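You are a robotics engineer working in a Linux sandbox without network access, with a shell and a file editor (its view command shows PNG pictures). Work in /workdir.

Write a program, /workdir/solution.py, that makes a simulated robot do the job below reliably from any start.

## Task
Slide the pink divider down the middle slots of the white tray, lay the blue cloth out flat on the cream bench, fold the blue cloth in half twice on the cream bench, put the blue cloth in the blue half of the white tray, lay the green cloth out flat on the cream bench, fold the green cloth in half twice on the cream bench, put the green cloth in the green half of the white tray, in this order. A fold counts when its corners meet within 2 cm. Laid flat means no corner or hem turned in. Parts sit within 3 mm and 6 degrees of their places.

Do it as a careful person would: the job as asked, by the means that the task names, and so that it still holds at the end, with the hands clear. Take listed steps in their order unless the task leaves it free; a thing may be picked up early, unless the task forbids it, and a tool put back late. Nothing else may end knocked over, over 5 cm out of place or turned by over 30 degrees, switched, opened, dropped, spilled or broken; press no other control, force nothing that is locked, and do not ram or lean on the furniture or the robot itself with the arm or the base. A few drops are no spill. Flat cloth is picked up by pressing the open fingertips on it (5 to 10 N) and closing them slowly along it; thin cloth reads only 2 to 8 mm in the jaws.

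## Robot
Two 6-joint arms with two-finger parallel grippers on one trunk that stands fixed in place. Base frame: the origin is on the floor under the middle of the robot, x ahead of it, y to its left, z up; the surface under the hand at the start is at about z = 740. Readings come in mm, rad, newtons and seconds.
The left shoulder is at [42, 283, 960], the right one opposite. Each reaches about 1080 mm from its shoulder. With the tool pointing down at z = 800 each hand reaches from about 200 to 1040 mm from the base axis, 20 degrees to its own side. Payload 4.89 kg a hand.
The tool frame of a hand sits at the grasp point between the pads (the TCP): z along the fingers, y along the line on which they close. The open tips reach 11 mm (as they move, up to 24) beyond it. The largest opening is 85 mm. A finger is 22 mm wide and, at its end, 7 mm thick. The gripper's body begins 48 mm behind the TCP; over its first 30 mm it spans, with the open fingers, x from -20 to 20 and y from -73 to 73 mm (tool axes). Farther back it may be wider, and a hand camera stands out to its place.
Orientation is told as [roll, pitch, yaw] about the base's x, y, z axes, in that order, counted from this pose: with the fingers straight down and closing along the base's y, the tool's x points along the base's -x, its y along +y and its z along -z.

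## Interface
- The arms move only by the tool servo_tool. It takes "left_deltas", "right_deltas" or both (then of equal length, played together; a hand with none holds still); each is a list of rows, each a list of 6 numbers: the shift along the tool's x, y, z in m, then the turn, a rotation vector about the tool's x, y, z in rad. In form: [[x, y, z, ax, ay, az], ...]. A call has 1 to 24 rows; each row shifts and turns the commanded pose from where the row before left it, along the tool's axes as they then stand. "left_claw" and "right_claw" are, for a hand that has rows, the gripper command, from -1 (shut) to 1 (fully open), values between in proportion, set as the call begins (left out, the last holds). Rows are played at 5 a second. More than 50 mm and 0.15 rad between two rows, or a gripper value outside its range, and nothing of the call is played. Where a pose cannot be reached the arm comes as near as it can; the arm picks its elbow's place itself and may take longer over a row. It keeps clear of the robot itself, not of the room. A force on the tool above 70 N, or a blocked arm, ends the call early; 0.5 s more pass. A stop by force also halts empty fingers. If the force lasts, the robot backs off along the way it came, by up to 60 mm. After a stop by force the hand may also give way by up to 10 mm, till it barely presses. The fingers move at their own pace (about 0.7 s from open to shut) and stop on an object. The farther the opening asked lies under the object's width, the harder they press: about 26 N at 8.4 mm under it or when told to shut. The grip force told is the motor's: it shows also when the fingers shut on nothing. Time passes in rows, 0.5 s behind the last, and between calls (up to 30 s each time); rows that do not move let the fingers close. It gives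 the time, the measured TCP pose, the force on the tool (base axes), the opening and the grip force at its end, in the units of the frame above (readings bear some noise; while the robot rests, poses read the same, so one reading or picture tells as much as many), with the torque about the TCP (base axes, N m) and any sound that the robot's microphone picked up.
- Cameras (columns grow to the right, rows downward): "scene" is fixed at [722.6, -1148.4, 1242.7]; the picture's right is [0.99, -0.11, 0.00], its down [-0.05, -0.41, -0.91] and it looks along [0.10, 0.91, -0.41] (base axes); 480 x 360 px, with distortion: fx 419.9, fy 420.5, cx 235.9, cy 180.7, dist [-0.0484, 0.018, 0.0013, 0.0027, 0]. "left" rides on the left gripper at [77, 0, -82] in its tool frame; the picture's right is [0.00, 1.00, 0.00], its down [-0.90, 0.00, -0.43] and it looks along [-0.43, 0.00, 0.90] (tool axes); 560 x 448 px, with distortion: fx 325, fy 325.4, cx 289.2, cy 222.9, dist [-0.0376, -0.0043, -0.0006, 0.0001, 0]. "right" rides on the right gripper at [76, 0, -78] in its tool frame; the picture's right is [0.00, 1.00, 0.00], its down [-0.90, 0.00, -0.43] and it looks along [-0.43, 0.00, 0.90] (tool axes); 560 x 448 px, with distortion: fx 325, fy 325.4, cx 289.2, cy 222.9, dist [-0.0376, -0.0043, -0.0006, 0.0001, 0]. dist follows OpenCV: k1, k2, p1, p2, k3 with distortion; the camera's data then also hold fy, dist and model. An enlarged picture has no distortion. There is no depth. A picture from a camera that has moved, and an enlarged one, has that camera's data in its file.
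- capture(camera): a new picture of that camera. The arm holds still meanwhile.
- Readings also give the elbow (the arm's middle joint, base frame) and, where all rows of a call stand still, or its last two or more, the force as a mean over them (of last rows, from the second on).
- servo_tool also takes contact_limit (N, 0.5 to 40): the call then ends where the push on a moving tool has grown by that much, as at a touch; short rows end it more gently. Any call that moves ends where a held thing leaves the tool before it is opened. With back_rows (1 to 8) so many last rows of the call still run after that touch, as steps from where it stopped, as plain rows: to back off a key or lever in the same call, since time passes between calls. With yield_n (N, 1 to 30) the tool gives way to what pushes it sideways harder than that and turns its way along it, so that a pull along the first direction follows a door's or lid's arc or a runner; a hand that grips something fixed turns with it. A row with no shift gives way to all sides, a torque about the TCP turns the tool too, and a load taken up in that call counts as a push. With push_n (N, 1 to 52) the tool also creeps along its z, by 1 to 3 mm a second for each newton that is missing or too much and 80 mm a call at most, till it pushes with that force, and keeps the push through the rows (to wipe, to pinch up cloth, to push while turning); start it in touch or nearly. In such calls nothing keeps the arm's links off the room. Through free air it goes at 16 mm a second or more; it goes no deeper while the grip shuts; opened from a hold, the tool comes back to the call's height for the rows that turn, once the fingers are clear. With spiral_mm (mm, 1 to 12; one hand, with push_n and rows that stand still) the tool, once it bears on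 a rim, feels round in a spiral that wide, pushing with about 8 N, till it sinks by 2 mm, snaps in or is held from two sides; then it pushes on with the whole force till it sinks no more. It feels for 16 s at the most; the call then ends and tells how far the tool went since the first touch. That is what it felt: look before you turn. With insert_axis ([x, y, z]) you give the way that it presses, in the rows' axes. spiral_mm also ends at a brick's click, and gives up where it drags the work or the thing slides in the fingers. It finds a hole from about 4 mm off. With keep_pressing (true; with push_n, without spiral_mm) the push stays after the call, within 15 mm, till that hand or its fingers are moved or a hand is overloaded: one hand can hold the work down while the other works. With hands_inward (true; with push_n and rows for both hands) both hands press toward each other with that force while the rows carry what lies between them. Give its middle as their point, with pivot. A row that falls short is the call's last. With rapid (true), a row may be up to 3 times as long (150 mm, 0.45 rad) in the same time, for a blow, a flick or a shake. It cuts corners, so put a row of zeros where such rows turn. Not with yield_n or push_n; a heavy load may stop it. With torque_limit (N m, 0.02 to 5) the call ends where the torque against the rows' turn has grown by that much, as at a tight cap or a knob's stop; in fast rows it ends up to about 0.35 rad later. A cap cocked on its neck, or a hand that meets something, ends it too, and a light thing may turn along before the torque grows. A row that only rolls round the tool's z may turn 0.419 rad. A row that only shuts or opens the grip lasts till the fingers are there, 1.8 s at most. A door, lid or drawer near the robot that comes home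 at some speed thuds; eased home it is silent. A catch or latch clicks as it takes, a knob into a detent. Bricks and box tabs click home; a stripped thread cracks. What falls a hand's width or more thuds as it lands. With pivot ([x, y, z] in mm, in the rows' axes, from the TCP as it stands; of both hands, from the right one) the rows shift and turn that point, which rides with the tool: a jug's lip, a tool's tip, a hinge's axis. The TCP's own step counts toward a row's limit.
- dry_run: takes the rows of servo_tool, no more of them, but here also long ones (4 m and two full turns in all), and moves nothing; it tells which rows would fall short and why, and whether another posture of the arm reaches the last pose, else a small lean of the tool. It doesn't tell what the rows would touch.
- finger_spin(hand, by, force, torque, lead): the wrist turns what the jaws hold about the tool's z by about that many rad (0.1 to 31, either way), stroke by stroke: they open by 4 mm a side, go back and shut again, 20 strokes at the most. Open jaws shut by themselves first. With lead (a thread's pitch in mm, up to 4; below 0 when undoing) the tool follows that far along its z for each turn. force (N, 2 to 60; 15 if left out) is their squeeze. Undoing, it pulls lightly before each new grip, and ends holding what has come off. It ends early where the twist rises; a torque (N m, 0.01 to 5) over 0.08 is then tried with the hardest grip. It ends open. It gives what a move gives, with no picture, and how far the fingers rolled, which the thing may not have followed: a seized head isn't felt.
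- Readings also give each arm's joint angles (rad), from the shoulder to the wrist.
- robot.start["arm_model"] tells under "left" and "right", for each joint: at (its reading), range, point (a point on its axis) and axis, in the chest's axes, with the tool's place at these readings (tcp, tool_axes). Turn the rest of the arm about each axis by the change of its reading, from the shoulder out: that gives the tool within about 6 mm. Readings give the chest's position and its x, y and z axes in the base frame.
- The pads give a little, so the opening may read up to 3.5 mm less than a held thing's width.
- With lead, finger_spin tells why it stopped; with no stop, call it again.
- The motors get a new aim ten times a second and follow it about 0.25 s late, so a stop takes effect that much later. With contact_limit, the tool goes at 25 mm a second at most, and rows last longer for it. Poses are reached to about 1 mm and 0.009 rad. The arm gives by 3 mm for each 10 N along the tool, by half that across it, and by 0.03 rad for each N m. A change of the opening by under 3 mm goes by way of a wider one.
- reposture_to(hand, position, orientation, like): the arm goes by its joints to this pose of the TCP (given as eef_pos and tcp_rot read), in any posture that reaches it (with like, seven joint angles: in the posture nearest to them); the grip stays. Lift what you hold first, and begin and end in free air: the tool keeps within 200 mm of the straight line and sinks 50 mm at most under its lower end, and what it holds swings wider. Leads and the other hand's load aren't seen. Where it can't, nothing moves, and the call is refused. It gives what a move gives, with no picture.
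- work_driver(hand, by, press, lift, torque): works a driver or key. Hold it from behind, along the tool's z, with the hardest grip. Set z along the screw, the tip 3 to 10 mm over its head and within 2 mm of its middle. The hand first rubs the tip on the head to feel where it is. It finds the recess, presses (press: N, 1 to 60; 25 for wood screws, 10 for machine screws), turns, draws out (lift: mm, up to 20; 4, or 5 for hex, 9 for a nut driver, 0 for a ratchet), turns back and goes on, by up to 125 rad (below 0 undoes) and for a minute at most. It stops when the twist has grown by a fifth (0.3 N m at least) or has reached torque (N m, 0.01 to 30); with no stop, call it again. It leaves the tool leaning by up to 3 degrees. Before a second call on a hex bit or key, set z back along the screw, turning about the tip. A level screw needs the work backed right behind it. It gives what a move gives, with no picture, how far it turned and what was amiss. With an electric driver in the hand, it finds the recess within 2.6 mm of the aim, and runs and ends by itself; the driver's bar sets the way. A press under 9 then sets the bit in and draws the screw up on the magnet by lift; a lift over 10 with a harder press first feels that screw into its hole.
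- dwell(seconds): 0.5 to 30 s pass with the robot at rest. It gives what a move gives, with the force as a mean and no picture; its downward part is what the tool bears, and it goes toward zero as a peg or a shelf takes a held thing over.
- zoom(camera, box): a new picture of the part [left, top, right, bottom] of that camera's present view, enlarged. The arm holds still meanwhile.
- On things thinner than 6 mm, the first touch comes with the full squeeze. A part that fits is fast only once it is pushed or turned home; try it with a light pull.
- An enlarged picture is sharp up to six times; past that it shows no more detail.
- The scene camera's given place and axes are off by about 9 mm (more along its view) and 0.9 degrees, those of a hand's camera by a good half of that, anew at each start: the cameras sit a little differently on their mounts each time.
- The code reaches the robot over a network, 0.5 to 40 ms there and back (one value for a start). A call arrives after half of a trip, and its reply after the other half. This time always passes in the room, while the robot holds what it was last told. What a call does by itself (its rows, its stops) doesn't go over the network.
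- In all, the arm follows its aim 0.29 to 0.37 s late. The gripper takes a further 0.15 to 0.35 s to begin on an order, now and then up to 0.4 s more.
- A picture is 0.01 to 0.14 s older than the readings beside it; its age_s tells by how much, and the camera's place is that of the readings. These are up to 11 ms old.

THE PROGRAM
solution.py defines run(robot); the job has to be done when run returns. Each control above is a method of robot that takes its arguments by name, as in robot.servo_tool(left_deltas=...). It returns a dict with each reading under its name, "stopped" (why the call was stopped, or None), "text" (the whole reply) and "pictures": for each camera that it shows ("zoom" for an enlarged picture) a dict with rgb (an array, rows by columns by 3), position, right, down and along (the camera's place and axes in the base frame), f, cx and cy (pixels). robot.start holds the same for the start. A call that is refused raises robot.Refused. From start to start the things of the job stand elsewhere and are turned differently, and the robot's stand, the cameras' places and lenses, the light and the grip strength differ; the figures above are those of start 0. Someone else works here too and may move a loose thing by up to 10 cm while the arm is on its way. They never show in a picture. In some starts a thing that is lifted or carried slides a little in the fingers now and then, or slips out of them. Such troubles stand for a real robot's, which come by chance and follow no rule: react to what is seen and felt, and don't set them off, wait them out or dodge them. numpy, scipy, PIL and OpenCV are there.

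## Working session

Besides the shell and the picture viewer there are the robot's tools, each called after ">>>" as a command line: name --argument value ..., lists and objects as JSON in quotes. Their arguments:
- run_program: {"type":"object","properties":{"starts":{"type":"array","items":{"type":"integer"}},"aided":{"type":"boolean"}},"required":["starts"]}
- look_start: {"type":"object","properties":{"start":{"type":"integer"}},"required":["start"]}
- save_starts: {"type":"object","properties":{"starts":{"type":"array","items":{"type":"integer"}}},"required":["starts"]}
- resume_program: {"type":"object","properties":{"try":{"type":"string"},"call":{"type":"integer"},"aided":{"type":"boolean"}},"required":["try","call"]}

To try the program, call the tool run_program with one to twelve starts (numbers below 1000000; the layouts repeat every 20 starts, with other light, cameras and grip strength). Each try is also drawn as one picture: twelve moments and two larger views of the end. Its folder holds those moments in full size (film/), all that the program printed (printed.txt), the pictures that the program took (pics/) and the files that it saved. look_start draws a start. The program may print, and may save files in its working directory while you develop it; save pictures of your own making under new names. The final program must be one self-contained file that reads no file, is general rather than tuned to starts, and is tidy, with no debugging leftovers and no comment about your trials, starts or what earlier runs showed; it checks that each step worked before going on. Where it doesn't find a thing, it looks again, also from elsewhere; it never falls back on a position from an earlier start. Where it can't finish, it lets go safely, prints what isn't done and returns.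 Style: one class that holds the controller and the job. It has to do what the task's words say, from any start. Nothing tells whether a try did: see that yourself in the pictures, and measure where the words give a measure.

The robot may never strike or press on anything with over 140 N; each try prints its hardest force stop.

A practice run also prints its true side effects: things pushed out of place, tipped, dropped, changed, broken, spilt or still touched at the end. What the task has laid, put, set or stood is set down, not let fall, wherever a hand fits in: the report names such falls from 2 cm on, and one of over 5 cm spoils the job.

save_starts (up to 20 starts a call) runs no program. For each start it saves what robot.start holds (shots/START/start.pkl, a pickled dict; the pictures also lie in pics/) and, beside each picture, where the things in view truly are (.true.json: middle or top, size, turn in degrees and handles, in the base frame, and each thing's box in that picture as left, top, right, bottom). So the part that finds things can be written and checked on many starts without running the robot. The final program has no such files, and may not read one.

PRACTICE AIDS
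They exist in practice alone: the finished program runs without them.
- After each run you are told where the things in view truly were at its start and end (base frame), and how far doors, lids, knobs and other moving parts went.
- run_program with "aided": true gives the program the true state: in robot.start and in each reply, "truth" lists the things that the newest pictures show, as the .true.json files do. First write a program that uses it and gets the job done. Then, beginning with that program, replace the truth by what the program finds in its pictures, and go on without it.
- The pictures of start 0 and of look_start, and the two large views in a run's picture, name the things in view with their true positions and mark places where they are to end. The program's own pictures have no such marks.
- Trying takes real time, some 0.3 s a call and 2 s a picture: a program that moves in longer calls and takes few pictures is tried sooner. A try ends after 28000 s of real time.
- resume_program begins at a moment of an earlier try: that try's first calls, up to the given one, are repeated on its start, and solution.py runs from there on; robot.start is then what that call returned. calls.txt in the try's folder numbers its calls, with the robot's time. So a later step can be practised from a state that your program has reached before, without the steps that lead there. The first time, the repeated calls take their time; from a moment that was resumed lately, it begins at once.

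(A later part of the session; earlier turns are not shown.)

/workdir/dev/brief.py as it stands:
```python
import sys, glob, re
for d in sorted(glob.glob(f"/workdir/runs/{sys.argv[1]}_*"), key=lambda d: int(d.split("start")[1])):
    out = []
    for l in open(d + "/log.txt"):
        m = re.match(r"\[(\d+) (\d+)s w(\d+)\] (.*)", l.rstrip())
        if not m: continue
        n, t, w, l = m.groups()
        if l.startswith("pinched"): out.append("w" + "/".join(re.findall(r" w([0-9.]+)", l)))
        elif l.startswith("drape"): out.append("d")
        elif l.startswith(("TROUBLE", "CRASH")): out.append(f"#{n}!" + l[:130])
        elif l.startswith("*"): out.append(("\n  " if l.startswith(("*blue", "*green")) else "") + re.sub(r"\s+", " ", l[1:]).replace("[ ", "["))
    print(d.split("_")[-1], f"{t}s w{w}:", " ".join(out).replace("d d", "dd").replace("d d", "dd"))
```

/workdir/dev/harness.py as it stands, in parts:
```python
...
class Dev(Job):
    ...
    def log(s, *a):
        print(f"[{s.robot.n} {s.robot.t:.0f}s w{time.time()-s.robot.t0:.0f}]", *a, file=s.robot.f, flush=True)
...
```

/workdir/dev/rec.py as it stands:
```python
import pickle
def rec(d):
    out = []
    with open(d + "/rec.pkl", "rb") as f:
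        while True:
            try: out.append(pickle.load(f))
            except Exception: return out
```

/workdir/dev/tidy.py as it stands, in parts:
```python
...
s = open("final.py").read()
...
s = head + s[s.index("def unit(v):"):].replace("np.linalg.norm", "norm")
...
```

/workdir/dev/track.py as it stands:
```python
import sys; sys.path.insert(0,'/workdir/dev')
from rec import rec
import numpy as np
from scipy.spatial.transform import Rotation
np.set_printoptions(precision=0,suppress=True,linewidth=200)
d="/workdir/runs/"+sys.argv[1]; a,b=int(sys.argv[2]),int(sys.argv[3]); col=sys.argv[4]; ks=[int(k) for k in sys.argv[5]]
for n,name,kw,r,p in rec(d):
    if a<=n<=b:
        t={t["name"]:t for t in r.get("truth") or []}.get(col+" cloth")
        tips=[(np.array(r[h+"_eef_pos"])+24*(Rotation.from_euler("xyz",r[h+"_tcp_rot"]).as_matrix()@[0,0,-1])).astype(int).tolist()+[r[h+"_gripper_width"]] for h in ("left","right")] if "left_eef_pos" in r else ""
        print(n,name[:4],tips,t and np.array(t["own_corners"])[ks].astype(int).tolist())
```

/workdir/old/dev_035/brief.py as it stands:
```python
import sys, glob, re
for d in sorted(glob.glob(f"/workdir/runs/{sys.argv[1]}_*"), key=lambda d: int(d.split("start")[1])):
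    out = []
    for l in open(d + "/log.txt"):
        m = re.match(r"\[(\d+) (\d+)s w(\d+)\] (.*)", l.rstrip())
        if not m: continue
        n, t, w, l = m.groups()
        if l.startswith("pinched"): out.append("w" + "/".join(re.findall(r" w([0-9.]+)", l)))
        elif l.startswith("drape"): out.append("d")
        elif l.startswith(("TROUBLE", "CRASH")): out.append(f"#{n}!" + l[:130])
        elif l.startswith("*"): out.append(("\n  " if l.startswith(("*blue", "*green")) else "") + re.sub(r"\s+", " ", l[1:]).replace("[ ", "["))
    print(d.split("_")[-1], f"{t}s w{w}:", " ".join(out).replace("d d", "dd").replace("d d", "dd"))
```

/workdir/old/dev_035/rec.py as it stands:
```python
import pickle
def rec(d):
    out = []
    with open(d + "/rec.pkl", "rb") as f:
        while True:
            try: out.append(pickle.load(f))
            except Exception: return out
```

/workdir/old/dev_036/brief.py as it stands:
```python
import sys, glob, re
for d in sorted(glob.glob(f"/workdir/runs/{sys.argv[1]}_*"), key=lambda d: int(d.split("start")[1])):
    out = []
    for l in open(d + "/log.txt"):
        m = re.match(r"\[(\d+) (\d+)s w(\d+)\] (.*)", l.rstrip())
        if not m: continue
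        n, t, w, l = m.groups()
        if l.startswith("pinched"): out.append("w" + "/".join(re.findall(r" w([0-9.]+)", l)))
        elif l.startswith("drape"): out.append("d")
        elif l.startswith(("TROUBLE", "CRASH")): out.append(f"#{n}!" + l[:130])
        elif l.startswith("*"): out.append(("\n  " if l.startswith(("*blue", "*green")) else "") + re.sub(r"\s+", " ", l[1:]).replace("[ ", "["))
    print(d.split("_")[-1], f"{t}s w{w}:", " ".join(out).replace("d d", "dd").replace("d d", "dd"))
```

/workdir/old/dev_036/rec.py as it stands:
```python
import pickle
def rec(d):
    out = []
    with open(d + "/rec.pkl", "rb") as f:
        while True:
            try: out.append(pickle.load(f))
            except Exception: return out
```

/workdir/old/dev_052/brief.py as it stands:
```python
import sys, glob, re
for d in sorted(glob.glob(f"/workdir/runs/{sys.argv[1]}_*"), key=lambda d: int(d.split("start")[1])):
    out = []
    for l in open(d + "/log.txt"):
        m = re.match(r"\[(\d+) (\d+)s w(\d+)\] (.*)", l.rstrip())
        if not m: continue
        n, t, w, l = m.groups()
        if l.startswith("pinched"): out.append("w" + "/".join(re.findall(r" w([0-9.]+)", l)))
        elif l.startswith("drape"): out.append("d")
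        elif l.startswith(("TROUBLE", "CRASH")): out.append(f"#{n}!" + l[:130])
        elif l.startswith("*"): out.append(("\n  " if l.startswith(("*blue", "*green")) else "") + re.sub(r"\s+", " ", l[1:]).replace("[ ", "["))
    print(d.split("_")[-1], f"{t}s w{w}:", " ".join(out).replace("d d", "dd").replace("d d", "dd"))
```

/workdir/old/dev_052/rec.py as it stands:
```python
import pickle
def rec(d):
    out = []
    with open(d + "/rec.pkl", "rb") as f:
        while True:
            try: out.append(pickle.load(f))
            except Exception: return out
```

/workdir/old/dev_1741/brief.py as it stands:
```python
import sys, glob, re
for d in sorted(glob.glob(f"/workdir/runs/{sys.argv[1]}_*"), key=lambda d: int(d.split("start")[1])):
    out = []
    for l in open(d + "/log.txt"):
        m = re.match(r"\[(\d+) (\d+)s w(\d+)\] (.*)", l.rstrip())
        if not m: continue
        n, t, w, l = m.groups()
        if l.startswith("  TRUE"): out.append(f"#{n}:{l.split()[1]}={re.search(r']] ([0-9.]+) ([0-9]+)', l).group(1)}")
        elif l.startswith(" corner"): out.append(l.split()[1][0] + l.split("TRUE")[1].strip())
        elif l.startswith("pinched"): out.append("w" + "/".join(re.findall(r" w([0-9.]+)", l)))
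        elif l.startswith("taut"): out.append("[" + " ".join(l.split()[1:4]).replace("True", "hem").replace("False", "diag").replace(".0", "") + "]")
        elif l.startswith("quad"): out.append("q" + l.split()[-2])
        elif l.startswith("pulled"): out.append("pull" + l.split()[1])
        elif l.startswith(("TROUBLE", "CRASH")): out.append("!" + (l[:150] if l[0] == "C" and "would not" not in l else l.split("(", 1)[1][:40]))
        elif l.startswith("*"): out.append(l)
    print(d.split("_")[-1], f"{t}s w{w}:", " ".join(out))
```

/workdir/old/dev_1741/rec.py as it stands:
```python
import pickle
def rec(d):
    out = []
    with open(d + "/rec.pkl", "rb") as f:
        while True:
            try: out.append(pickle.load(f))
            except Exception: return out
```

>>> run_program --starts '[248,249,250,251,252,253,254,255,256,257,258,259]' --aided true

```text
start 248: the program ran to its end; ended at 688 s after 422 calls; force stops 0; side effects: none; picture: runs/066_start248/film.png
truly, at the start (base frame, mm): pink divider middle [887.0, -18.0, 769.0], turned -70.0 degrees; blue cloth middle [591.0, 192.0, 758.0], its own corners [[541.0, 289.0, 742.0], [538.0, 195.0, 741.0], [585.0, 93.0, 741.0], [669.0, 233.0, 742.0]], 31% lying open; cream bench top [768.0, -76.0, 740.0], turned -90.0 degrees; blue half of the white tray top [582.0, -386.0, 743.0], turned -90.0 degrees; green cloth middle [808.0, 244.0, 755.0], its own corners [[793.0, 214.0, 745.0], [809.0, 119.0, 741.0], [855.0, 172.0, 741.0], [855.0, 356.0, 741.0]], 37% lying open; green half of the white tray top [774.0, -386.0, 743.0], turned -90.0 degrees; white cloth tray middle [678.0, -386.0, 758.0], turned -90.0 degrees
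truly, at the end (base frame, mm): pink divider middle [679.0, -387.0, 769.0], turned -90.0 degrees; blue cloth middle [578.0, -384.0, 746.0], its own corners [[516.0, -315.0, 746.0], [519.0, -320.0, 745.0], [515.0, -319.0, 747.0], [519.0, -315.0, 747.0]], 27% lying open; cream bench top [768.0, -76.0, 740.0], turned -90.0 degrees; blue half of the white tray top [583.0, -387.0, 743.0], turned -90.0 degrees; green cloth middle [774.0, -388.0, 746.0], its own corners [[710.0, -323.0, 746.0], [717.0, -325.0, 745.0], [708.0, -327.0, 750.0], [712.0, -323.0, 746.0]], 27% lying open; green half of the white tray top [775.0, -386.0, 743.0], turned -90.0 degrees; white cloth tray middle [679.0, -387.0, 758.0], turned -90.0 degrees; orange club t-shirt middle [671.0, 648.0, 785.0], its own corners (two of the hem, then the upper outer ends) [[630.0, 577.0, 742.0], [657.0, 615.0, 741.0], [790.0, 589.0, 745.0], [702.0, 582.0, 744.0]], the middle of its top edge [697.0, 645.0, 841.0], 14% lying open

start 249: the program ran to its end; ended at 652 s after 403 calls; force stops 0; side effects: none; picture: runs/066_start249/film.png
truly, at the start (base frame, mm): pink divider middle [888.0, -93.0, 769.0], turned -53.0 degrees; blue cloth middle [591.0, 192.0, 758.0], its own corners [[541.0, 289.0, 742.0], [538.0, 195.0, 741.0], [585.0, 93.0, 741.0], [669.0, 233.0, 742.0]], 31% lying open; cream bench top [768.0, -76.0, 740.0], turned -90.0 degrees; blue half of the white tray top [582.0, -386.0, 743.0], turned -90.0 degrees; green cloth middle [808.0, 244.0, 755.0], its own corners [[793.0, 214.0, 745.0], [809.0, 119.0, 741.0], [855.0, 172.0, 741.0], [855.0, 356.0, 741.0]], 37% lying open; green half of the white tray top [774.0, -386.0, 743.0], turned -90.0 degrees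; white cloth tray middle [678.0, -386.0, 758.0], turned -90.0 degrees; wooden stand middle [888.0, -93.0, 749.0], turned -53.0 degrees
truly, at the end (base frame, mm): pink divider middle [677.0, -385.0, 769.0], turned -90.0 degrees; blue cloth middle [574.0, -388.0, 747.0], its own corners [[512.0, -322.0, 746.0], [523.0, -317.0, 746.0], [515.0, -316.0, 745.0], [513.0, -323.0, 745.0]], 26% lying open; cream bench top [768.0, -76.0, 740.0], turned -90.0 degrees; blue half of the white tray top [581.0, -385.0, 743.0], turned -90.0 degrees; green cloth middle [768.0, -380.0, 746.0], its own corners [[705.0, -312.0, 750.0], [707.0, -314.0, 745.0], [707.0, -318.0, 745.0], [706.0, -317.0, 751.0]], 26% lying open; green half of the white tray top [773.0, -385.0, 743.0], turned -90.0 degrees; white cloth tray middle [677.0, -385.0, 758.0], turned -90.0 degrees; orange club t-shirt middle [671.0, 648.0, 785.0], its own corners (two of the hem, then the upper outer ends) [[630.0, 577.0, 742.0], [657.0, 615.0, 741.0], [790.0, 589.0, 745.0], [702.0, 582.0, 744.0]], the middle of its top edge [697.0, 645.0, 841.0], 14% lying open

start 250: the program ran to its end; ended at 632 s after 383 calls; force stops 0; side effects: none; picture: runs/066_start250/film.png
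truly, at the start (base frame, mm): pink divider middle [883.0, 18.0, 769.0], turned -77.0 degrees; blue cloth middle [591.0, 192.0, 758.0], its own corners [[541.0, 290.0, 742.0], [538.0, 196.0, 741.0], [584.0, 94.0, 741.0], [669.0, 233.0, 742.0]], 31% lying open; cream bench top [768.0, -76.0, 740.0], turned -90.0 degrees; blue half of the white tray top [582.0, -386.0, 743.0], turned -90.0 degrees; green cloth middle [808.0, 245.0, 755.0], its own corners [[793.0, 214.0, 745.0], [809.0, 119.0, 741.0], [855.0, 172.0, 741.0], [855.0, 357.0, 741.0]], 37% lying open; green half of the white tray top [774.0, -386.0, 743.0], turned -90.0 degrees; white cloth tray middle [678.0, -386.0, 758.0], turned -90.0 degrees; orange club t-shirt middle [671.0, 648.0, 785.0], its own corners (two of the hem, then the upper outer ends) [[630.0, 577.0, 742.0], [656.0, 616.0, 741.0], [789.0, 590.0, 745.0], [702.0, 583.0, 744.0]], the middle of its top edge [697.0, 646.0, 841.0], 14% lying open; wooden stand middle [883.0, 18.0, 749.0], turned -77.0 degrees
truly, at the end (base frame, mm): pink divider middle [678.0, -385.0, 769.0], turned -90.0 degrees; blue cloth middle [575.0, -384.0, 746.0], its own corners [[513.0, -315.0, 746.0], [516.0, -318.0, 745.0], [510.0, -323.0, 747.0], [513.0, -317.0, 747.0]], 28% lying open; cream bench top [768.0, -76.0, 740.0], turned -90.0 degrees; blue half of the white tray top [582.0, -385.0, 743.0], turned -90.0 degrees; green cloth middle [771.0, -382.0, 746.0], its own corners [[707.0, -316.0, 745.0], [712.0, -320.0, 745.0], [707.0, -316.0, 749.0], [709.0, -315.0, 747.0]], 26% lying open; green half of the white tray top [774.0, -385.0, 743.0], turned -90.0 degrees; white cloth tray middle [678.0, -385.0, 758.0], turned -90.0 degrees; orange club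 t-shirt middle [671.0, 648.0, 785.0], its own corners (two of the hem, then the upper outer ends) [[630.0, 577.0, 742.0], [656.0, 616.0, 741.0], [789.0, 590.0, 745.0], [702.0, 583.0, 744.0]], the middle of its top edge [697.0, 646.0, 841.0], 14% lying open

start 251: the program ran to its end; ended at 663 s after 419 calls; force stops 0; side effects: none; picture: runs/066_start251/film.png
truly, at the start (base frame, mm): pink divider middle [896.0, -152.0, 769.0], turned -107.0 degrees; blue cloth middle [591.0, 192.0, 758.0], its own corners [[541.0, 290.0, 742.0], [538.0, 196.0, 741.0], [584.0, 94.0, 741.0], [669.0, 233.0, 742.0]], 31% lying open; cream bench top [768.0, -76.0, 740.0], turned -90.0 degrees; blue half of the white tray top [582.0, -386.0, 743.0], turned -90.0 degrees; green cloth middle [808.0, 245.0, 755.0], its own corners [[793.0, 214.0, 745.0], [809.0, 119.0, 741.0], [855.0, 172.0, 741.0], [855.0, 357.0, 741.0]], 37% lying open; green half of the white tray top [774.0, -386.0, 743.0], turned -90.0 degrees; white cloth tray middle [678.0, -386.0, 758.0], turned -90.0 degrees; wooden stand middle [896.0, -152.0, 749.0], turned -107.0 degrees
truly, at the end (base frame, mm): pink divider middle [679.0, -385.0, 769.0], turned -90.0 degrees; blue cloth middle [579.0, -380.0, 747.0], its own corners [[513.0, -315.0, 759.0], [531.0, -328.0, 753.0], [516.0, -317.0, 745.0], [514.0, -324.0, 756.0]], 27% lying open; cream bench top [768.0, -76.0, 740.0], turned -90.0 degrees; blue half of the white tray top [582.0, -385.0, 743.0], turned -90.0 degrees; green cloth middle [770.0, -387.0, 747.0], its own corners [[713.0, -327.0, 745.0], [708.0, -317.0, 747.0], [707.0, -311.0, 745.0], [712.0, -328.0, 746.0]], 27% lying open; green half of the white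 tray top [774.0, -385.0, 743.0], turned -90.0 degrees; white cloth tray middle [678.0, -385.0, 758.0], turned -90.0 degrees; orange club t-shirt middle [671.0, 648.0, 785.0], its own corners (two of the hem, then the upper outer ends) [[630.0, 577.0, 742.0], [656.0, 616.0, 741.0], [789.0, 590.0, 745.0], [702.0, 583.0, 744.0]], the middle of its top edge [697.0, 646.0, 841.0], 14% lying open

start 252: the program ran to its end; ended at 746 s after 477 calls; force stops 0; side effects: none; picture: runs/066_start252/film.png
truly, at the start (base frame, mm): pink divider middle [897.0, -123.0, 769.0], turned -71.0 degrees; blue cloth middle [591.0, 192.0, 758.0], its own corners [[541.0, 289.0, 742.0], [538.0, 195.0, 741.0], [585.0, 93.0, 741.0], [669.0, 233.0, 742.0]], 31% lying open; cream bench top [768.0, -76.0, 740.0], turned -90.0 degrees; blue half of the white tray top [582.0, -386.0, 743.0], turned -90.0 degrees; green cloth middle [808.0, 244.0, 755.0], its own corners [[793.0, 214.0, 745.0], [809.0, 119.0, 741.0], [855.0, 172.0, 741.0], [855.0, 356.0, 741.0]], 37% lying open; green half of the white tray top [774.0, -386.0, 743.0], turned -90.0 degrees; orange club t-shirt middle [671.0, 648.0, 785.0], its own corners (two of the hem, then the upper outer ends) [[630.0, 577.0, 742.0], [657.0, 615.0, 741.0], [790.0, 589.0, 745.0], [702.0, 582.0, 744.0]], the middle of its top edge [697.0, 645.0, 841.0], 14% lying open; white cloth tray middle [678.0, -386.0, 758.0], turned -90.0 degrees
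truly, at the end (base frame, mm): pink divider middle [677.0, -386.0, 769.0], turned -90.0 degrees; blue cloth middle [574.0, -382.0, 746.0], its own corners [[510.0, -314.0, 745.0], [511.0, -320.0, 745.0], [511.0, -316.0, 748.0], [516.0, -316.0, 747.0]], 28% lying open; cream bench top [768.0, -76.0, 740.0], turned -90.0 degrees; blue half of the white tray top [582.0, -386.0, 743.0], turned -90.0 degrees; green cloth middle [771.0, -383.0, 746.0], its own corners [[708.0, -320.0, 745.0], [707.0, -321.0, 746.0], [706.0, -317.0, 747.0], [709.0, -322.0, 748.0]], 28% lying open; green half of the white tray top [774.0, -386.0, 743.0], turned -90.0 degrees; white cloth tray middle [678.0, -386.0, 758.0], turned -90.0 degrees; orange club t-shirt middle [671.0, 648.0, 785.0], its own corners (two of the hem, then the upper outer ends) [[630.0, 577.0, 742.0], [657.0, 615.0, 741.0], [790.0, 589.0, 745.0], [702.0, 582.0, 744.0]], the middle of its top edge [697.0, 645.0, 841.0], 14% lying open

start 253: the program ran to its end; ended at 648 s after 423 calls; force stops 0; side effects: none; picture: runs/066_start253/film.png
truly, at the start (base frame, mm): pink divider middle [865.0, -55.0, 769.0], turned -103.0 degrees; blue cloth middle [591.0, 192.0, 758.0], its own corners [[541.0, 289.0, 742.0], [538.0, 195.0, 741.0], [585.0, 93.0, 741.0], [669.0, 233.0, 742.0]], 31% lying open; cream bench top [768.0, -76.0, 740.0], turned -90.0 degrees; blue half of the white tray top [582.0, -386.0, 743.0], turned -90.0 degrees; green cloth middle [808.0, 244.0, 755.0], its own corners [[793.0, 214.0, 745.0], [809.0, 119.0, 741.0], [855.0, 172.0, 741.0], [855.0, 356.0, 741.0]], 37% lying open; green half of the white tray top [774.0, -386.0, 743.0], turned -90.0 degrees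; white cloth tray middle [678.0, -386.0, 758.0], turned -90.0 degrees; wooden stand middle [865.0, -55.0, 749.0], turned -103.0 degrees
truly, at the end (base frame, mm): pink divider middle [678.0, -385.0, 769.0], turned -90.0 degrees; blue cloth middle [577.0, -381.0, 747.0], its own corners [[515.0, -319.0, 745.0], [514.0, -318.0, 752.0], [514.0, -312.0, 747.0], [514.0, -317.0, 746.0]], 27% lying open; cream bench top [768.0, -76.0, 740.0], turned -90.0 degrees; blue half of the white tray top [582.0, -385.0, 743.0], turned -90.0 degrees; green cloth middle [771.0, -380.0, 746.0], its own corners [[708.0, -312.0, 751.0], [708.0, -315.0, 745.0], [709.0, -318.0, 745.0], [708.0, -320.0, 750.0]], 26% lying open; green half of the white tray top [774.0, -385.0, 743.0], turned -90.0 degrees; white cloth tray middle [678.0, -385.0, 758.0], turned -90.0 degrees; orange club t-shirt middle [671.0, 648.0, 785.0], its own corners (two of the hem, then the upper outer ends) [[630.0, 577.0, 742.0], [657.0, 615.0, 741.0], [790.0, 589.0, 745.0], [702.0, 582.0, 744.0]], the middle of its top edge [697.0, 645.0, 841.0], 14% lying open

start 254: the program ran to its end; ended at 608 s after 388 calls; force stops 0; side effects: none; picture: runs/066_start254/film.png
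truly, at the start (base frame, mm): pink divider middle [899.0, -42.0, 769.0], turned -65.0 degrees; blue cloth middle [591.0, 192.0, 758.0], its own corners [[541.0, 289.0, 742.0], [538.0, 195.0, 741.0], [585.0, 93.0, 741.0], [669.0, 233.0, 742.0]], 31% lying open; cream bench top [768.0, -76.0, 740.0], turned -90.0 degrees; blue half of the white tray top [582.0, -386.0, 743.0], turned -90.0 degrees; green cloth middle [808.0, 244.0, 755.0], its own corners [[793.0, 214.0, 745.0], [809.0, 119.0, 741.0], [855.0, 172.0, 741.0], [855.0, 356.0, 741.0]], 37% lying open; green half of the white tray top [774.0, -386.0, 743.0], turned -90.0 degrees; white cloth tray middle [678.0, -386.0, 758.0], turned -90.0 degrees
truly, at the end (base frame, mm): pink divider middle [678.0, -386.0, 769.0], turned -90.0 degrees; blue cloth middle [575.0, -386.0, 746.0], its own corners [[511.0, -325.0, 748.0], [518.0, -315.0, 746.0], [513.0, -317.0, 746.0], [513.0, -323.0, 745.0]], 27% lying open; cream bench top [768.0, -76.0, 740.0], turned -90.0 degrees; blue half of the white tray top [581.0, -386.0, 743.0], turned -90.0 degrees; green cloth middle [768.0, -383.0, 747.0], its own corners [[706.0, -317.0, 745.0], [707.0, -320.0, 745.0], [702.0, -322.0, 750.0], [706.0, -318.0, 747.0]], 28% lying open; green half of the white tray top [773.0, -386.0, 743.0], turned -90.0 degrees; white cloth tray middle [677.0, -386.0, 758.0], turned -90.0 degrees; orange club t-shirt middle [671.0, 648.0, 785.0], its own corners (two of the hem, then the upper outer ends) [[630.0, 577.0, 742.0], [657.0, 615.0, 741.0], [790.0, 589.0, 745.0], [702.0, 582.0, 744.0]], the middle of its top edge [697.0, 645.0, 841.0], 14% lying open

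start 255: the program ran to its end; ended at 683 s after 437 calls; force stops 0; side effects: none; picture: runs/066_start255/film.png
truly, at the start (base frame, mm): pink divider middle [904.0, -150.0, 769.0], turned -108.0 degrees; blue cloth middle [591.0, 192.0, 758.0], its own corners [[541.0, 290.0, 742.0], [538.0, 196.0, 741.0], [584.0, 94.0, 741.0], [669.0, 233.0, 742.0]], 31% lying open; cream bench top [768.0, -76.0, 740.0], turned -90.0 degrees; blue half of the white tray top [582.0, -386.0, 743.0], turned -90.0 degrees; green cloth middle [808.0, 245.0, 755.0], its own corners [[793.0, 214.0, 745.0], [809.0, 119.0, 741.0], [855.0, 172.0, 741.0], [855.0, 357.0, 741.0]], 37% lying open; green half of the white tray top [774.0, -386.0, 743.0], turned -90.0 degrees; white cloth tray middle [678.0, -386.0, 758.0], turned -90.0 degrees; wooden stand middle [904.0, -150.0, 749.0], turned -108.0 degrees
truly, at the end (base frame, mm): pink divider middle [679.0, -384.0, 769.0], turned -90.0 degrees; blue cloth middle [580.0, -379.0, 747.0], its own corners [[519.0, -309.0, 746.0], [522.0, -315.0, 745.0], [514.0, -314.0, 747.0], [523.0, -311.0, 747.0]], 27% lying open; cream bench top [768.0, -76.0, 740.0], turned -90.0 degrees; blue half of the white tray top [583.0, -385.0, 743.0], turned -90.0 degrees; green cloth middle [773.0, -378.0, 747.0], its own corners [[709.0, -311.0, 745.0], [717.0, -310.0, 745.0], [707.0, -317.0, 749.0], [712.0, -312.0, 746.0]], 27% lying open; green half of the white tray top [775.0, -384.0, 743.0], turned -90.0 degrees; white cloth tray middle [679.0, -384.0, 758.0], turned -90.0 degrees; orange club t-shirt middle [671.0, 648.0, 785.0], its own corners (two of the hem, then the upper outer ends) [[630.0, 577.0, 742.0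], [656.0, 616.0, 741.0], [789.0, 590.0, 745.0], [702.0, 583.0, 744.0]], the middle of its top edge [697.0, 646.0, 841.0], 14% lying open

start 256: the program ran to its end; ended at 672 s after 426 calls; force stops 0; side effects: none; picture: runs/066_start256/film.png
truly, at the start (base frame, mm): pink divider middle [868.0, -57.0, 769.0], turned -105.0 degrees; blue cloth middle [591.0, 192.0, 758.0], its own corners [[541.0, 289.0, 742.0], [538.0, 195.0, 741.0], [585.0, 93.0, 741.0], [669.0, 233.0, 742.0]], 31% lying open; cream bench top [768.0, -76.0, 740.0], turned -90.0 degrees; blue half of the white tray top [582.0, -386.0, 743.0], turned -90.0 degrees; green cloth middle [808.0, 244.0, 755.0], its own corners [[793.0, 214.0, 745.0], [809.0, 119.0, 741.0], [855.0, 172.0, 741.0], [855.0, 356.0, 741.0]], 37% lying open; green half of the white tray top [774.0, -386.0, 743.0], turned -90.0 degrees; white cloth tray middle [678.0, -386.0, 758.0], turned -90.0 degrees; orange club t-shirt middle [671.0, 648.0, 785.0], its own corners (two of the hem, then the upper outer ends) [[630.0, 577.0, 742.0], [657.0, 615.0, 741.0], [790.0, 589.0, 745.0], [702.0, 582.0, 744.0]], the middle of its top edge [697.0, 645.0, 841.0], 14% lying open
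truly, at the end (base frame, mm): pink divider middle [678.0, -385.0, 769.0], turned -90.0 degrees; blue cloth middle [577.0, -388.0, 747.0], its own corners [[516.0, -324.0, 745.0], [518.0, -328.0, 744.0], [511.0, -321.0, 747.0], [512.0, -318.0, 747.0]], 27% lying open; cream bench top [768.0, -76.0, 740.0], turned -90.0 degrees; blue half of the white tray top [582.0, -385.0, 743.0], turned -90.0 degrees; green cloth middle [772.0, -388.0, 747.0], its own corners [[706.0, -320.0, 746.0], [709.0, -329.0, 745.0], [709.0, -328.0, 745.0], [709.0, -326.0, 748.0]], 26% lying open; green half of the white tray top [774.0, -385.0, 743.0], turned -90.0 degrees; white cloth tray middle [678.0, -385.0, 758.0], turned -90.0 degrees; orange club t-shirt middle [671.0, 648.0, 785.0], its own corners (two of the hem, then the upper outer ends) [[630.0, 577.0, 742.0], [657.0, 615.0, 741.0], [790.0, 589.0, 745.0], [702.0, 582.0, 744.0]], the middle of its top edge [697.0, 645.0, 841.0], 14% lying open

start 257: the program ran to its end; ended at 734 s after 469 calls; force stops 0; side effects: none; picture: runs/066_start257/film.png
truly, at the start (base frame, mm): pink divider middle [871.0, -9.0, 769.0], turned -120.0 degrees; blue cloth middle [591.0, 192.0, 758.0], its own corners [[541.0, 289.0, 742.0], [538.0, 195.0, 741.0], [585.0, 93.0, 741.0], [669.0, 233.0, 742.0]], 31% lying open; cream bench top [768.0, -76.0, 740.0], turned -90.0 degrees; blue half of the white tray top [582.0, -386.0, 743.0], turned -90.0 degrees; green cloth middle [808.0, 244.0, 755.0], its own corners [[793.0, 214.0, 745.0], [809.0, 119.0, 741.0], [855.0, 172.0, 741.0], [855.0, 356.0, 741.0]], 37% lying open; green half of the white tray top [774.0, -386.0, 743.0], turned -90.0 degrees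; white cloth tray middle [678.0, -386.0, 758.0], turned -90.0 degrees; orange club t-shirt middle [671.0, 648.0, 785.0], its own corners (two of the hem, then the upper outer ends) [[630.0, 577.0, 742.0], [657.0, 615.0, 741.0], [790.0, 589.0, 745.0], [702.0, 582.0, 744.0]], the middle of its top edge [697.0, 645.0, 841.0], 14% lying open; wooden stand middle [871.0, -9.0, 749.0], turned -120.0 degrees
truly, at the end (base frame, mm): pink divider middle [677.0, -384.0, 769.0], turned -90.0 degrees; blue cloth middle [575.0, -376.0, 747.0], its own corners [[513.0, -313.0, 747.0], [516.0, -310.0, 746.0], [517.0, -306.0, 745.0], [509.0, -314.0, 745.0]], 28% lying open; cream bench top [768.0, -76.0, 740.0], turned -90.0 degrees; blue half of the white tray top [582.0, -385.0, 743.0], turned -90.0 degrees; green cloth middle [769.0, -377.0, 746.0], its own corners [[706.0, -312.0, 745.0], [707.0, -311.0, 746.0], [705.0, -311.0, 747.0], [705.0, -316.0, 748.0]], 26% lying open; green half of the white tray top [774.0, -385.0, 743.0], turned -90.0 degrees; white cloth tray middle [678.0, -385.0, 758.0], turned -90.0 degrees; orange club t-shirt middle [671.0, 648.0, 785.0], its own corners (two of the hem, then the upper outer ends) [[630.0, 577.0, 742.0], [657.0, 615.0, 741.0], [790.0, 589.0, 745.0], [702.0, 582.0, 744.0]], the middle of its top edge [697.0, 645.0, 841.0], 14% lying open

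start 258: the program ran to its end; ended at 644 s after 407 calls; force stops 0; side effects: none; picture: runs/066_start258/film.png
truly, at the start (base frame, mm): pink divider middle [857.0, 8.0, 769.0], turned -75.0 degrees; blue cloth middle [591.0, 192.0, 758.0], its own corners [[541.0, 289.0, 742.0], [538.0, 195.0, 741.0], [585.0, 93.0, 741.0], [669.0, 233.0, 742.0]], 31% lying open; cream bench top [768.0, -76.0, 740.0], turned -90.0 degrees; blue half of the white tray top [582.0, -386.0, 743.0], turned -90.0 degrees; green cloth middle [808.0, 244.0, 755.0], its own corners [[793.0, 214.0, 745.0], [809.0, 119.0, 741.0], [855.0, 172.0, 741.0], [855.0, 356.0, 741.0]], 37% lying open; green half of the white tray top [774.0, -386.0, 743.0], turned -90.0 degrees; white cloth tray middle [678.0, -386.0, 758.0], turned -90.0 degrees; orange club t-shirt middle [671.0, 648.0, 785.0], its own corners (two of the hem, then the upper outer ends) [[630.0, 577.0, 742.0], [657.0, 615.0, 741.0], [790.0, 589.0, 745.0], [702.0, 582.0, 744.0]], the middle of its top edge [697.0, 645.0, 841.0], 14% lying open
truly, at the end (base frame, mm): pink divider middle [678.0, -385.0, 769.0], turned -90.0 degrees; blue cloth middle [580.0, -382.0, 747.0], its own corners [[515.0, -315.0, 747.0], [518.0, -317.0, 746.0], [515.0, -318.0, 745.0], [519.0, -320.0, 748.0]], 27% lying open; cream bench top [768.0, -76.0, 740.0], turned -90.0 degrees; blue half of the white tray top [582.0, -385.0, 743.0], turned -90.0 degrees; green cloth middle [772.0, -388.0, 747.0], its own corners [[708.0, -321.0, 747.0], [709.0, -320.0, 746.0], [707.0, -325.0, 746.0], [713.0, -329.0, 745.0]], 27% lying open; green half of the white tray top [774.0, -386.0, 743.0], turned -90.0 degrees; white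 cloth tray middle [678.0, -385.0, 758.0], turned -90.0 degrees; orange club t-shirt middle [671.0, 648.0, 785.0], its own corners (two of the hem, then the upper outer ends) [[630.0, 577.0, 742.0], [657.0, 615.0, 741.0], [790.0, 589.0, 745.0], [702.0, 582.0, 744.0]], the middle of its top edge [697.0, 645.0, 841.0], 14% lying open

start 259: the program ran to its end; ended at 670 s after 424 calls; force stops 0; side effects: none; picture: runs/066_start259/film.png
truly, at the start (base frame, mm): pink divider middle [870.0, -97.0, 769.0], turned -83.0 degrees; blue cloth middle [591.0, 192.0, 758.0], its own corners [[541.0, 289.0, 742.0], [538.0, 195.0, 741.0], [585.0, 93.0, 741.0], [669.0, 233.0, 742.0]], 31% lying open; cream bench top [768.0, -76.0, 740.0], turned -90.0 degrees; blue half of the white tray top [582.0, -386.0, 743.0], turned -90.0 degrees; green cloth middle [808.0, 244.0, 755.0], its own corners [[793.0, 214.0, 745.0], [809.0, 119.0, 741.0], [855.0, 172.0, 741.0], [855.0, 356.0, 741.0]], 37% lying open; green half of the white tray top [774.0, -386.0, 743.0], turned -90.0 degrees; white cloth tray middle [678.0, -386.0, 758.0], turned -90.0 degrees; wooden stand middle [870.0, -97.0, 749.0], turned -83.0 degrees; orange club t-shirt middle [671.0, 648.0, 785.0], its own corners (two of the hem, then the upper outer ends) [[630.0, 577.0, 742.0], [657.0, 615.0, 741.0], [790.0, 589.0, 745.0], [702.0, 582.0, 744.0]], the middle of its top edge [697.0, 645.0, 841.0], 14% lying open
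truly, at the end (base frame, mm): pink divider middle [677.0, -385.0, 769.0], turned -90.0 degrees; blue cloth middle [576.0, -378.0, 747.0], its own corners [[512.0, -310.0, 748.0], [513.0, -314.0, 747.0], [513.0, -313.0, 745.0], [512.0, -319.0, 748.0]], 25% lying open; cream bench top [768.0, -76.0, 740.0], turned -90.0 degrees; blue half of the white tray top [582.0, -386.0, 743.0], turned -90.0 degrees; green cloth middle [770.0, -380.0, 747.0], its own corners [[708.0, -311.0, 749.0], [712.0, -316.0, 746.0], [708.0, -311.0, 745.0], [709.0, -318.0, 749.0]], 26% lying open; green half of the white tray top [774.0, -386.0, 743.0], turned -90.0 degrees; white cloth tray middle [678.0, -386.0, 758.0], turned -90.0 degrees; orange club t-shirt middle [671.0, 648.0, 785.0], its own corners (two of the hem, then the upper outer ends) [[630.0, 577.0, 742.0], [657.0, 615.0, 741.0], [790.0, 589.0, 745.0], [702.0, 582.0, 744.0]], the middle of its top edge [697.0, 645.0, 841.0], 14% lying open
```

```bash
cd /workdir/dev; python3 brief.py 066
```

```text
start248 685s w1431: take take 
  blue dd open 1.0 w1.7/1.5 m1 [6 4] w2.2/2.2 m2 7 m2 7 w3.2 m2 13 seen 1.0 0 True 
  green dd open 0.37 w1.6/1.7 m1 [155 70] w2.1/1.9 m2 241 m2 241 w3.3 m2 10 seen 1.0 0 True
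start249 648s w1544: take 
  blue dd open 0.98 w1.5/1.8 m1 [8 4] w2.0/2.1 m2 15 m2 14 w3.4 m2 12 seen 1.0 0 True 
  green ddd open 0.99 w1.7/1.7 m1 [7 1] w2.0/1.7 m2 10 m2 10 w3.5 m2 8 seen 1.0 0 True
start250 629s w1389: take 
  blue dd open 0.99 w1.7/1.7 m1 [5 1] w1.8/1.9 m2 5 m2 5 w3.3 m2 9 seen 1.0 0 True 
  green dd open 0.99 w1.6/1.7 m1 [7 6] w2.0/1.9 m2 11 m2 11 w3.3 m2 8 seen 1.0 0 True
start251 660s w1541: take 
  blue ddd open 0.98 w1.7/1.8 m1 [8 28] w1.8/1.8 m2 31 m2 31 w3.1 m2 23 seen 1.0 0 True 
  green ddd open 1.0 w1.5/1.5 m1 [10 10] w2.1/2.0 m2 17 m2 18 w3.4 m2 18 seen 1.0 0 True
start252 743s w1698: take 
  blue dd open 1.0 w1.7/1.5 m1 [6 9] w2.1/2.1 m2 8 m2 8 w3.1 m2 7 seen 1.0 0 True 
  green dddddd open 1.0 w1.6/1.5 m1 [4 6] w1.9/2.1 m2 8 m2 8 w3.0 m2 6 seen 1.0 0 True
start253 645s w1509: take 
  blue ddd open 1.0 w1.5/1.6 m1 [2 5] w2.0/1.9 m2 11 m2 11 w3.2 m2 8 seen 1.0 0 True 
  green ddd open 0.98 w1.7/1.6 m1 [5 5] w1.9/2.1 m2 10 m2 10 w3.3 m2 9 seen 1.0 0 True
start254 606s w1368: take 
  blue dd open 0.99 w1.7/1.7 m1 [2 1] w2.1/1.9 m2 10 m2 9 w3.1 m2 12 seen 1.0 0 True 
  green dd open 1.0 w1.6/1.8 m1 [2 2] w2.0/2.0 m2 6 m2 6 w3.2 m2 8 seen 1.0 0 True
start255 680s w1532: take 
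  blue dd open 1.0 w1.9/4.9 m1 [5 9] w2.0/1.9 m2 10 m2 9 w2.9 m2 9 seen 1.0 0 True 
  green dddd open 1.0 w1.7/1.5 m1 [9 14] w2.0/1.9 m2 10 m2 10 w3.2 m2 13 seen 1.0 0 True
start256 669s w1589: take 
  blue ddd open 0.99 w1.8/1.5 m1 [6 2] w2.1/2.0 m2 14 m2 14 w3.6 m2 12 seen 1.0 0 True 
  green ddd open 1.0 w1.3/1.6 m1 [7 3] w1.8/1.9 m2 15 m2 15 w3.4 m2 10 seen 1.0 0 True
start257 731s w1726: take 
  blue dd open 0.98 w1.5/1.7 m1 [7 12] w1.9/2.4 m2 11 m2 12 w3.2 m2 11 seen 1.0 0 True 
  green dddddd open 0.99 w1.8/1.6 m1 [3 5] w2.2/1.8 m2 4 m2 5 w3.4 m2 6 seen 1.0 0 True
start258 642s w1443: take 
  blue ddd open 1.0 w1.8/1.7 m1 [6 9] w2.1/1.7 m2 9 m2 9 w3.1 m2 6 seen 1.0 0 True 
  green dd open 0.99 w1.5/1.7 m1 [3 9] w1.9/2.1 m2 16 m2 16 w3.2 m2 10 seen 1.0 0 True
start259 666s w1521: take 
  blue ddd open 1.0 w1.7/1.7 m1 [5 20] w1.9/2.1 m2 7 m2 7 w3.1 m2 9 seen 1.0 0 True 
  green ddd open 0.99 w1.7/1.6 m1 [6 7] w1.9/2.0 m2 10 m2 9 w3.2 m2 8 seen 1.0 0 True
```

```bash
cd /workdir/dev; python3 pins.py 4 066_start251:blue 066_start259:blue 066_start253:blue 066_start256:blue; python3 - <<'E'
import cv2,numpy as np
a=cv2.imread("/workdir/view/s.png"); h=a.shape[0]//2; a=np.hstack([a[:h],a[h:]]); cv2.imwrite("/workdir/view/s.png",cv2.resize(a,None,fx=.5,fy=.5,interpolation=cv2.INTER_AREA))
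E
grep -n -E "\*open|\*m" ../runs/066_start251/log.txt | head -4; python3 track.py 066_start251 100 180 blue 12 | grep -v capt | awk '{k=$0; sub(/.*\]\] \[\[/,"",k); if (k!=last) print; last=k}'
```

```text
15:[124 188s w343] *open 0.98
22:[149 228s w419] *m1 [ 8 28]
29:[176 272s w523] *m2 31
32:[200 307s w632] *m2 31
100 serv [[767, -67, 801, 60.5], [400, -431, 969, 85.5]] [[720, -162, 743], [787, 51, 741]]
108 serv [[400, 431, 969, 60.5], [506, -68, 735, 60.8]] [[468, -219, 744], [554, -191, 746]]
109 serv [[400, 431, 969, 60.5], [486, -68, 736, 60.8]] [[471, -184, 528], [504, -207, 745]]
110 serv [[400, 431, 969, 60.5], [509, -68, 736, 60.8]] [[470, -169, 549], [518, -207, 741]]
111 serv [[400, 431, 969, 60.5], [532, -68, 736, 60.8]] [[467, -169, 570], [540, -207, 741]]
112 serv [[400, 431, 969, 60.5], [557, -68, 735, 60.8]] [[470, -176, 602], [566, -207, 741]]
113 serv [[400, 431, 969, 60.5], [580, -68, 735, 60.8]] [[469, -175, 618], [591, -206, 741]]
114 serv [[400, 431, 969, 60.5], [604, -68, 735, 60.8]] [[464, -179, 651], [614, -207, 741]]
115 serv [[400, 431, 969, 60.5], [629, -67, 735, 60.8]] [[479, -182, 672], [640, -206, 741]]
116 serv [[400, 431, 969, 60.5], [652, -69, 736, 60.8]] [[466, -179, 692], [663, -207, 741]]
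117 serv [[400, 431, 969, 60.5], [676, -68, 735, 60.8]] [[458, -191, 709], [688, -207, 741]]
118 serv [[400, 431, 969, 60.5], [701, -68, 735, 60.8]] [[446, -198, 725], [713, -206, 741]]
119 serv [[400, 431, 969, 60.5], [725, -69, 736, 60.8]] [[459, -199, 741], [736, -207, 741]]
120 serv [[400, 431, 969, 60.5], [749, -68, 735, 60.8]] [[484, -199, 741], [760, -207, 741]]
121 serv [[400, 431, 969, 60.5], [766, -68, 735, 60.8]] [[501, -199, 741], [777, -207, 741]]
130 serv [[400, 429, 970, 60.5], [571, 0, 729, 81.3]] [[446, -132, 725], [707, -139, 741]]
138 serv [[493, 102, 758, 85.1], [493, -101, 759, 85.2]] [[450, -129, 743], [707, -139, 741]]
139 serv [[485, 103, 759, 70.8], [485, -101, 759, 70.4]] [[451, -129, 745], [707, -139, 741]]
140 serv [[479, 102, 759, 55.2], [478, -101, 758, 55.8]] [[451, -128, 747], [707, -139, 741]]
141 serv [[473, 103, 757, 40.4], [472, -102, 756, 40.1]] [[452, -128, 749], [707, -139, 741]]
142 serv [[467, 104, 754, 25.3], [465, -101, 755, 24.8]] [[451, -128, 753], [707, -139, 741]]
143 serv [[462, 104, 752, 1.7], [463, -102, 752, 1.8]] [[462, -116, 754], [708, -139, 741]]
144 serv [[582, 102, 851, 1.7], [582, -105, 850, 1.8]] [[582, -119, 854], [709, -140, 741]]
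145 serv [[684, 103, 752, 1.7], [689, -106, 755, 1.8]] [[691, -120, 759], [716, -140, 741]]
146 serv [[684, 103, 752, 19.7], [689, -106, 755, 19.5]] [[684, -118, 764], [716, -140, 741]]
147 serv [[703, 106, 826, 19.7], [706, -109, 826, 19.5]] [[698, -123, 755], [716, -140, 741]]
153 serv [[398, 428, 969, 85.1], [645, 0, 730, 80.4]] [[698, -122, 755], [716, -140, 741]]
155 serv [[398, 428, 969, 85.1], [571, 0, 729, 80.9]] [[695, 47, 756], [714, 64, 741]]
156 serv [[398, 428, 969, 85.1], [570, 0, 795, 80.1]] [[695, 47, 755], [714, 64, 741]]
169 serv [[592, 46, 851, 1.8], [589, -51, 850, 1.8]] [[696, 47, 755], [714, 65, 741]]
170 serv [[700, 46, 752, 1.8], [698, -52, 754, 1.8]] [[708, 47, 748], [722, 64, 741]]
171 serv [[700, 46, 752, 20.0], [698, -52, 754, 20.2]] [[705, 46, 744], [722, 64, 741]]
172 serv [[718, 48, 823, 20.0], [714, -56, 825, 20.2]] [[704, 46, 743], [722, 64, 741]]
179 serv [[716, 46, 748, 0.0], [400, -431, 969, 0.0]] [[705, 46, 742], [723, 64, 740]]
180 serv [[716, 45, 748, 0.0], [400, -431, 969, 0.0]] [[705, 46, 741], [722, 64, 740]]
```

View /workdir/view/s.png

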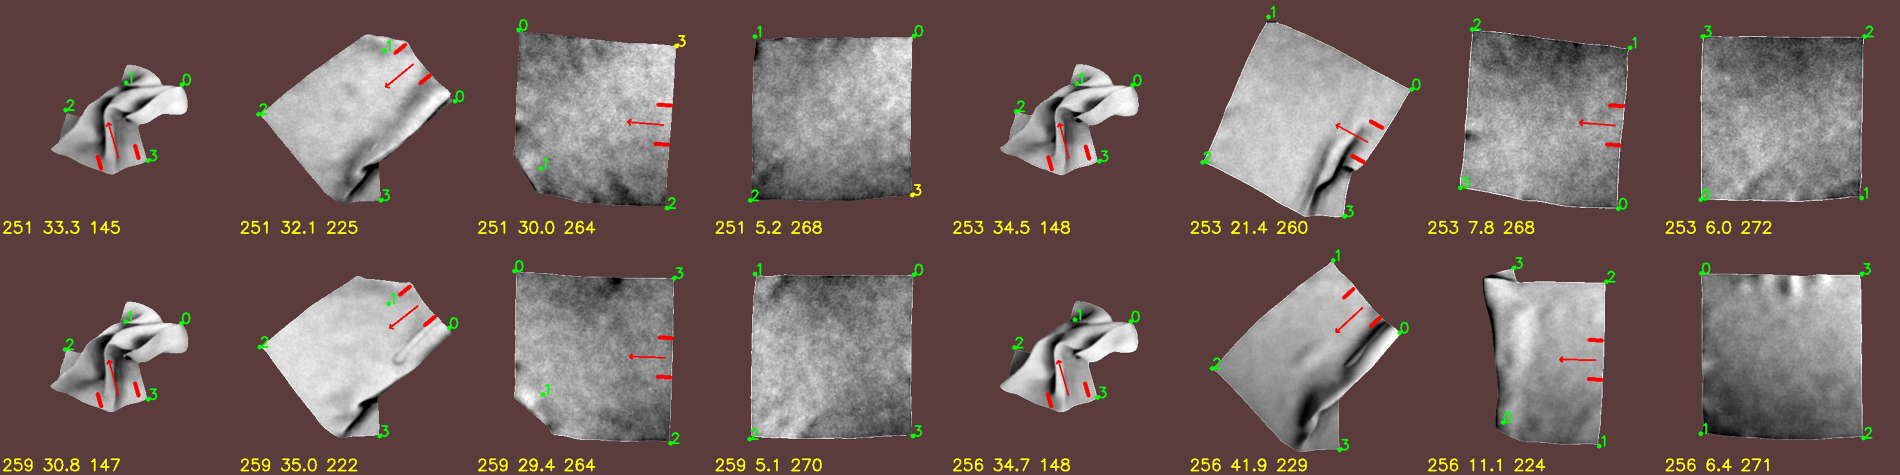

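```bash
cd /workdir/dev; cat > t17.py <<'E'
import sys,glob,re; sys.path.insert(0,'/workdir/dev')
from rec import rec
import numpy as np
from scipy.spatial.transform import Rotation
def first(d,full=False):
    looks=[(int(m.group(1)),int(m.group(2))) for l in open(d+"/log.txt") if (m:=re.match(r"\[(\d+) .*quad .*\] \S+ (\d+)$",l.rstrip()))]
    if len(looks)<2: return
    rows=[]
    for n,name,kw,r,p in rec(d):
        if looks[0][0]<n<looks[1][0] and "push_n" in kw:
            h="left" if "left_deltas" in kw else "right"; t={t["name"]:t for t in r.get("truth") or []}.get("blue cloth")
            rows.append((n,h[0],np.array(r[h+"_eef_pos"][:2]).astype(int).tolist(),round(np.degrees(r[h+"_tcp_rot"][2])),round(r[h+"_gripper_width"]),t and np.array(t["own_corners"]).astype(int).tolist()))
    if full:
        for r in rows: print(*[str(x).replace(" ","") for x in r])
    else: print(d[-3:],looks[1][1],*rows[0][1:5],len(rows),end=" | ")
for d in sorted(glob.glob("/workdir/runs/06[46]_*")+glob.glob("/workdir/runs/059_*")): first(d)
print(); first("/workdir/runs/066_start251",True); print(); first("/workdir/runs/066_start250",True)
E
python3 t17.py
```

```text
224 225 r [663, 182] 16 60 15 | 225 255 r [662, 183] 16 61 15 | 226 246 r [664, 184] 16 61 15 | 227 225 r [664, 183] 15 61 15 | 228 226 r [663, 184] 15 60 15 | 229 249 r [663, 180] 16 60 15 | 230 225 r [662, 183] 15 60 15 | 231 224 r [665, 183] 16 61 15 | 232 223 r [663, 184] 15 61 15 | 233 224 r [664, 185] 15 61 15 | 234 226 r [663, 185] 17 61 15 | 235 259 r [664, 181] 16 61 15 | 236 251 r [663, 180] 16 60 15 | 237 225 r [664, 185] 15 61 15 | 238 255 r [663, 182] 16 60 15 | 239 255 r [662, 182] 16 60 15 | 240 225 r [665, 185] 15 61 15 | 241 224 r [663, 182] 15 61 15 | 242 242 r [661, 181] 16 61 15 | 243 221 r [663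, 183] 15 60 15 | 245 225 r [663, 183] 15 60 15 | 246 225 r [665, 182] 15 60 15 | 247 255 r [666, 183] 16 61 15 | 248 255 r [664, 183] 16 60 15 | 249 252 r [661, 182] 16 61 15 | 250 250 r [664, 182] 16 60 15 | 251 225 r [664, 183] 16 61 15 | 252 252 r [663, 182] 15 61 15 | 253 260 r [664, 182] 15 60 15 | 254 247 r [662, 183] 15 60 15 | 255 231 r [664, 185] 15 61 15 | 256 229 r [666, 184] 16 60 15 | 257 249 r [662, 183] 15 61 15 | 258 225 r [664, 182] 15 60 15 | 259 222 r [661, 183] 15 60 15 | 
63 r [664,183] 16 61 [[540,287,742],[538,196,741],[584,94,741],[670,234,742]]
64 r [567,-87] 0 61 [[656,71,743],[546,33,744],[491,-146,741],[587,-40,742]]
65 r [488,-87] 0 61 [[603,33,743],[489,26,744],[431,-90,638],[508,-40,742]]
66 r [511,-87] 0 61 [[603,34,743],[488,26,744],[424,-115,652],[530,-40,742]]
67 r [535,-87] 0 61 [[604,39,743],[487,26,744],[428,-145,671],[554,-40,742]]
68 r [558,-87] 0 61 [[605,58,743],[487,26,744],[411,-163,706],[578,-40,742]]
69 r [582,-87] 0 61 [[604,78,743],[487,26,744],[423,-179,739],[602,-39,742]]
70 r [606,-87] 0 61 [[601,94,743],[485,23,744],[450,-194,741],[626,-39,742]]
71 r [631,-87] 0 61 [[597,100,743],[486,18,744],[479,-204,741],[650,-39,742]]
72 r [654,-87] 0 61 [[593,107,743],[490,11,744],[506,-213,741],[674,-39,742]]
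73 r [679,-87] 0 61 [[589,109,743],[492,2,744],[535,-221,741],[698,-39,742]]
74 r [702,-86] 0 61 [[589,105,743],[497,-9,742],[564,-229,742],[722,-39,742]]
75 r [727,-86] 0 61 [[595,99,743],[503,-16,742],[593,-235,742],[746,-39,742]]
76 r [751,-86] 0 61 [[607,92,743],[519,-26,742],[621,-240,742],[770,-39,742]]
77 r [765,-86] 0 61 [[616,88,743],[531,-31,742],[638,-243,742],[785,-38,742]]

63 r [664,182] 16 60 [[540,287,742],[538,196,741],[584,94,741],[670,233,742]]
64 r [565,-88] 0 61 [[642,70,742],[531,35,744],[493,-149,741],[585,-41,742]]
65 r [485,-88] 0 61 [[562,61,742],[453,44,710],[485,-150,621],[505,-41,742]]
66 r [508,-88] 0 61 [[475,-65,592],[402,-77,512],[432,-246,676],[528,-41,742]]
67 r [532,-87] 0 61 [[473,-22,588],[467,-102,515],[438,-260,711],[552,-40,742]]
68 r [556,-88] 0 61 [[466,-46,603],[461,-111,540],[450,-263,738],[576,-40,742]]
69 r [580,-87] 0 61 [[472,-32,625],[443,-134,560],[487,-268,741],[599,-40,742]]
70 r [604,-88] 0 61 [[466,-9,650],[456,-153,586],[532,-275,741],[624,-40,742]]
71 r [628,-87] 0 61 [[460,4,673],[461,-167,614],[562,-277,741],[648,-40,742]]
72 r [653,-87] 0 61 [[442,14,698],[465,-174,638],[590,-278,741],[672,-40,742]]
73 r [676,-87] 0 61 [[433,16,736],[457,-182,662],[616,-279,741],[696,-40,742]]
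74 r [700,-86] 0 61 [[464,25,742],[456,-182,684],[639,-278,741],[720,-39,742]]
75 r [724,-87] 0 61 [[489,25,741],[443,-181,703],[661,-278,741],[743,-40,742]]
76 r [748,-88] 0 61 [[514,26,741],[437,-182,731],[685,-278,741],[768,-41,742]]
77 r [764,-87] 0 61 [[529,25,741],[450,-183,741],[702,-278,741],[783,-40,742]]
```

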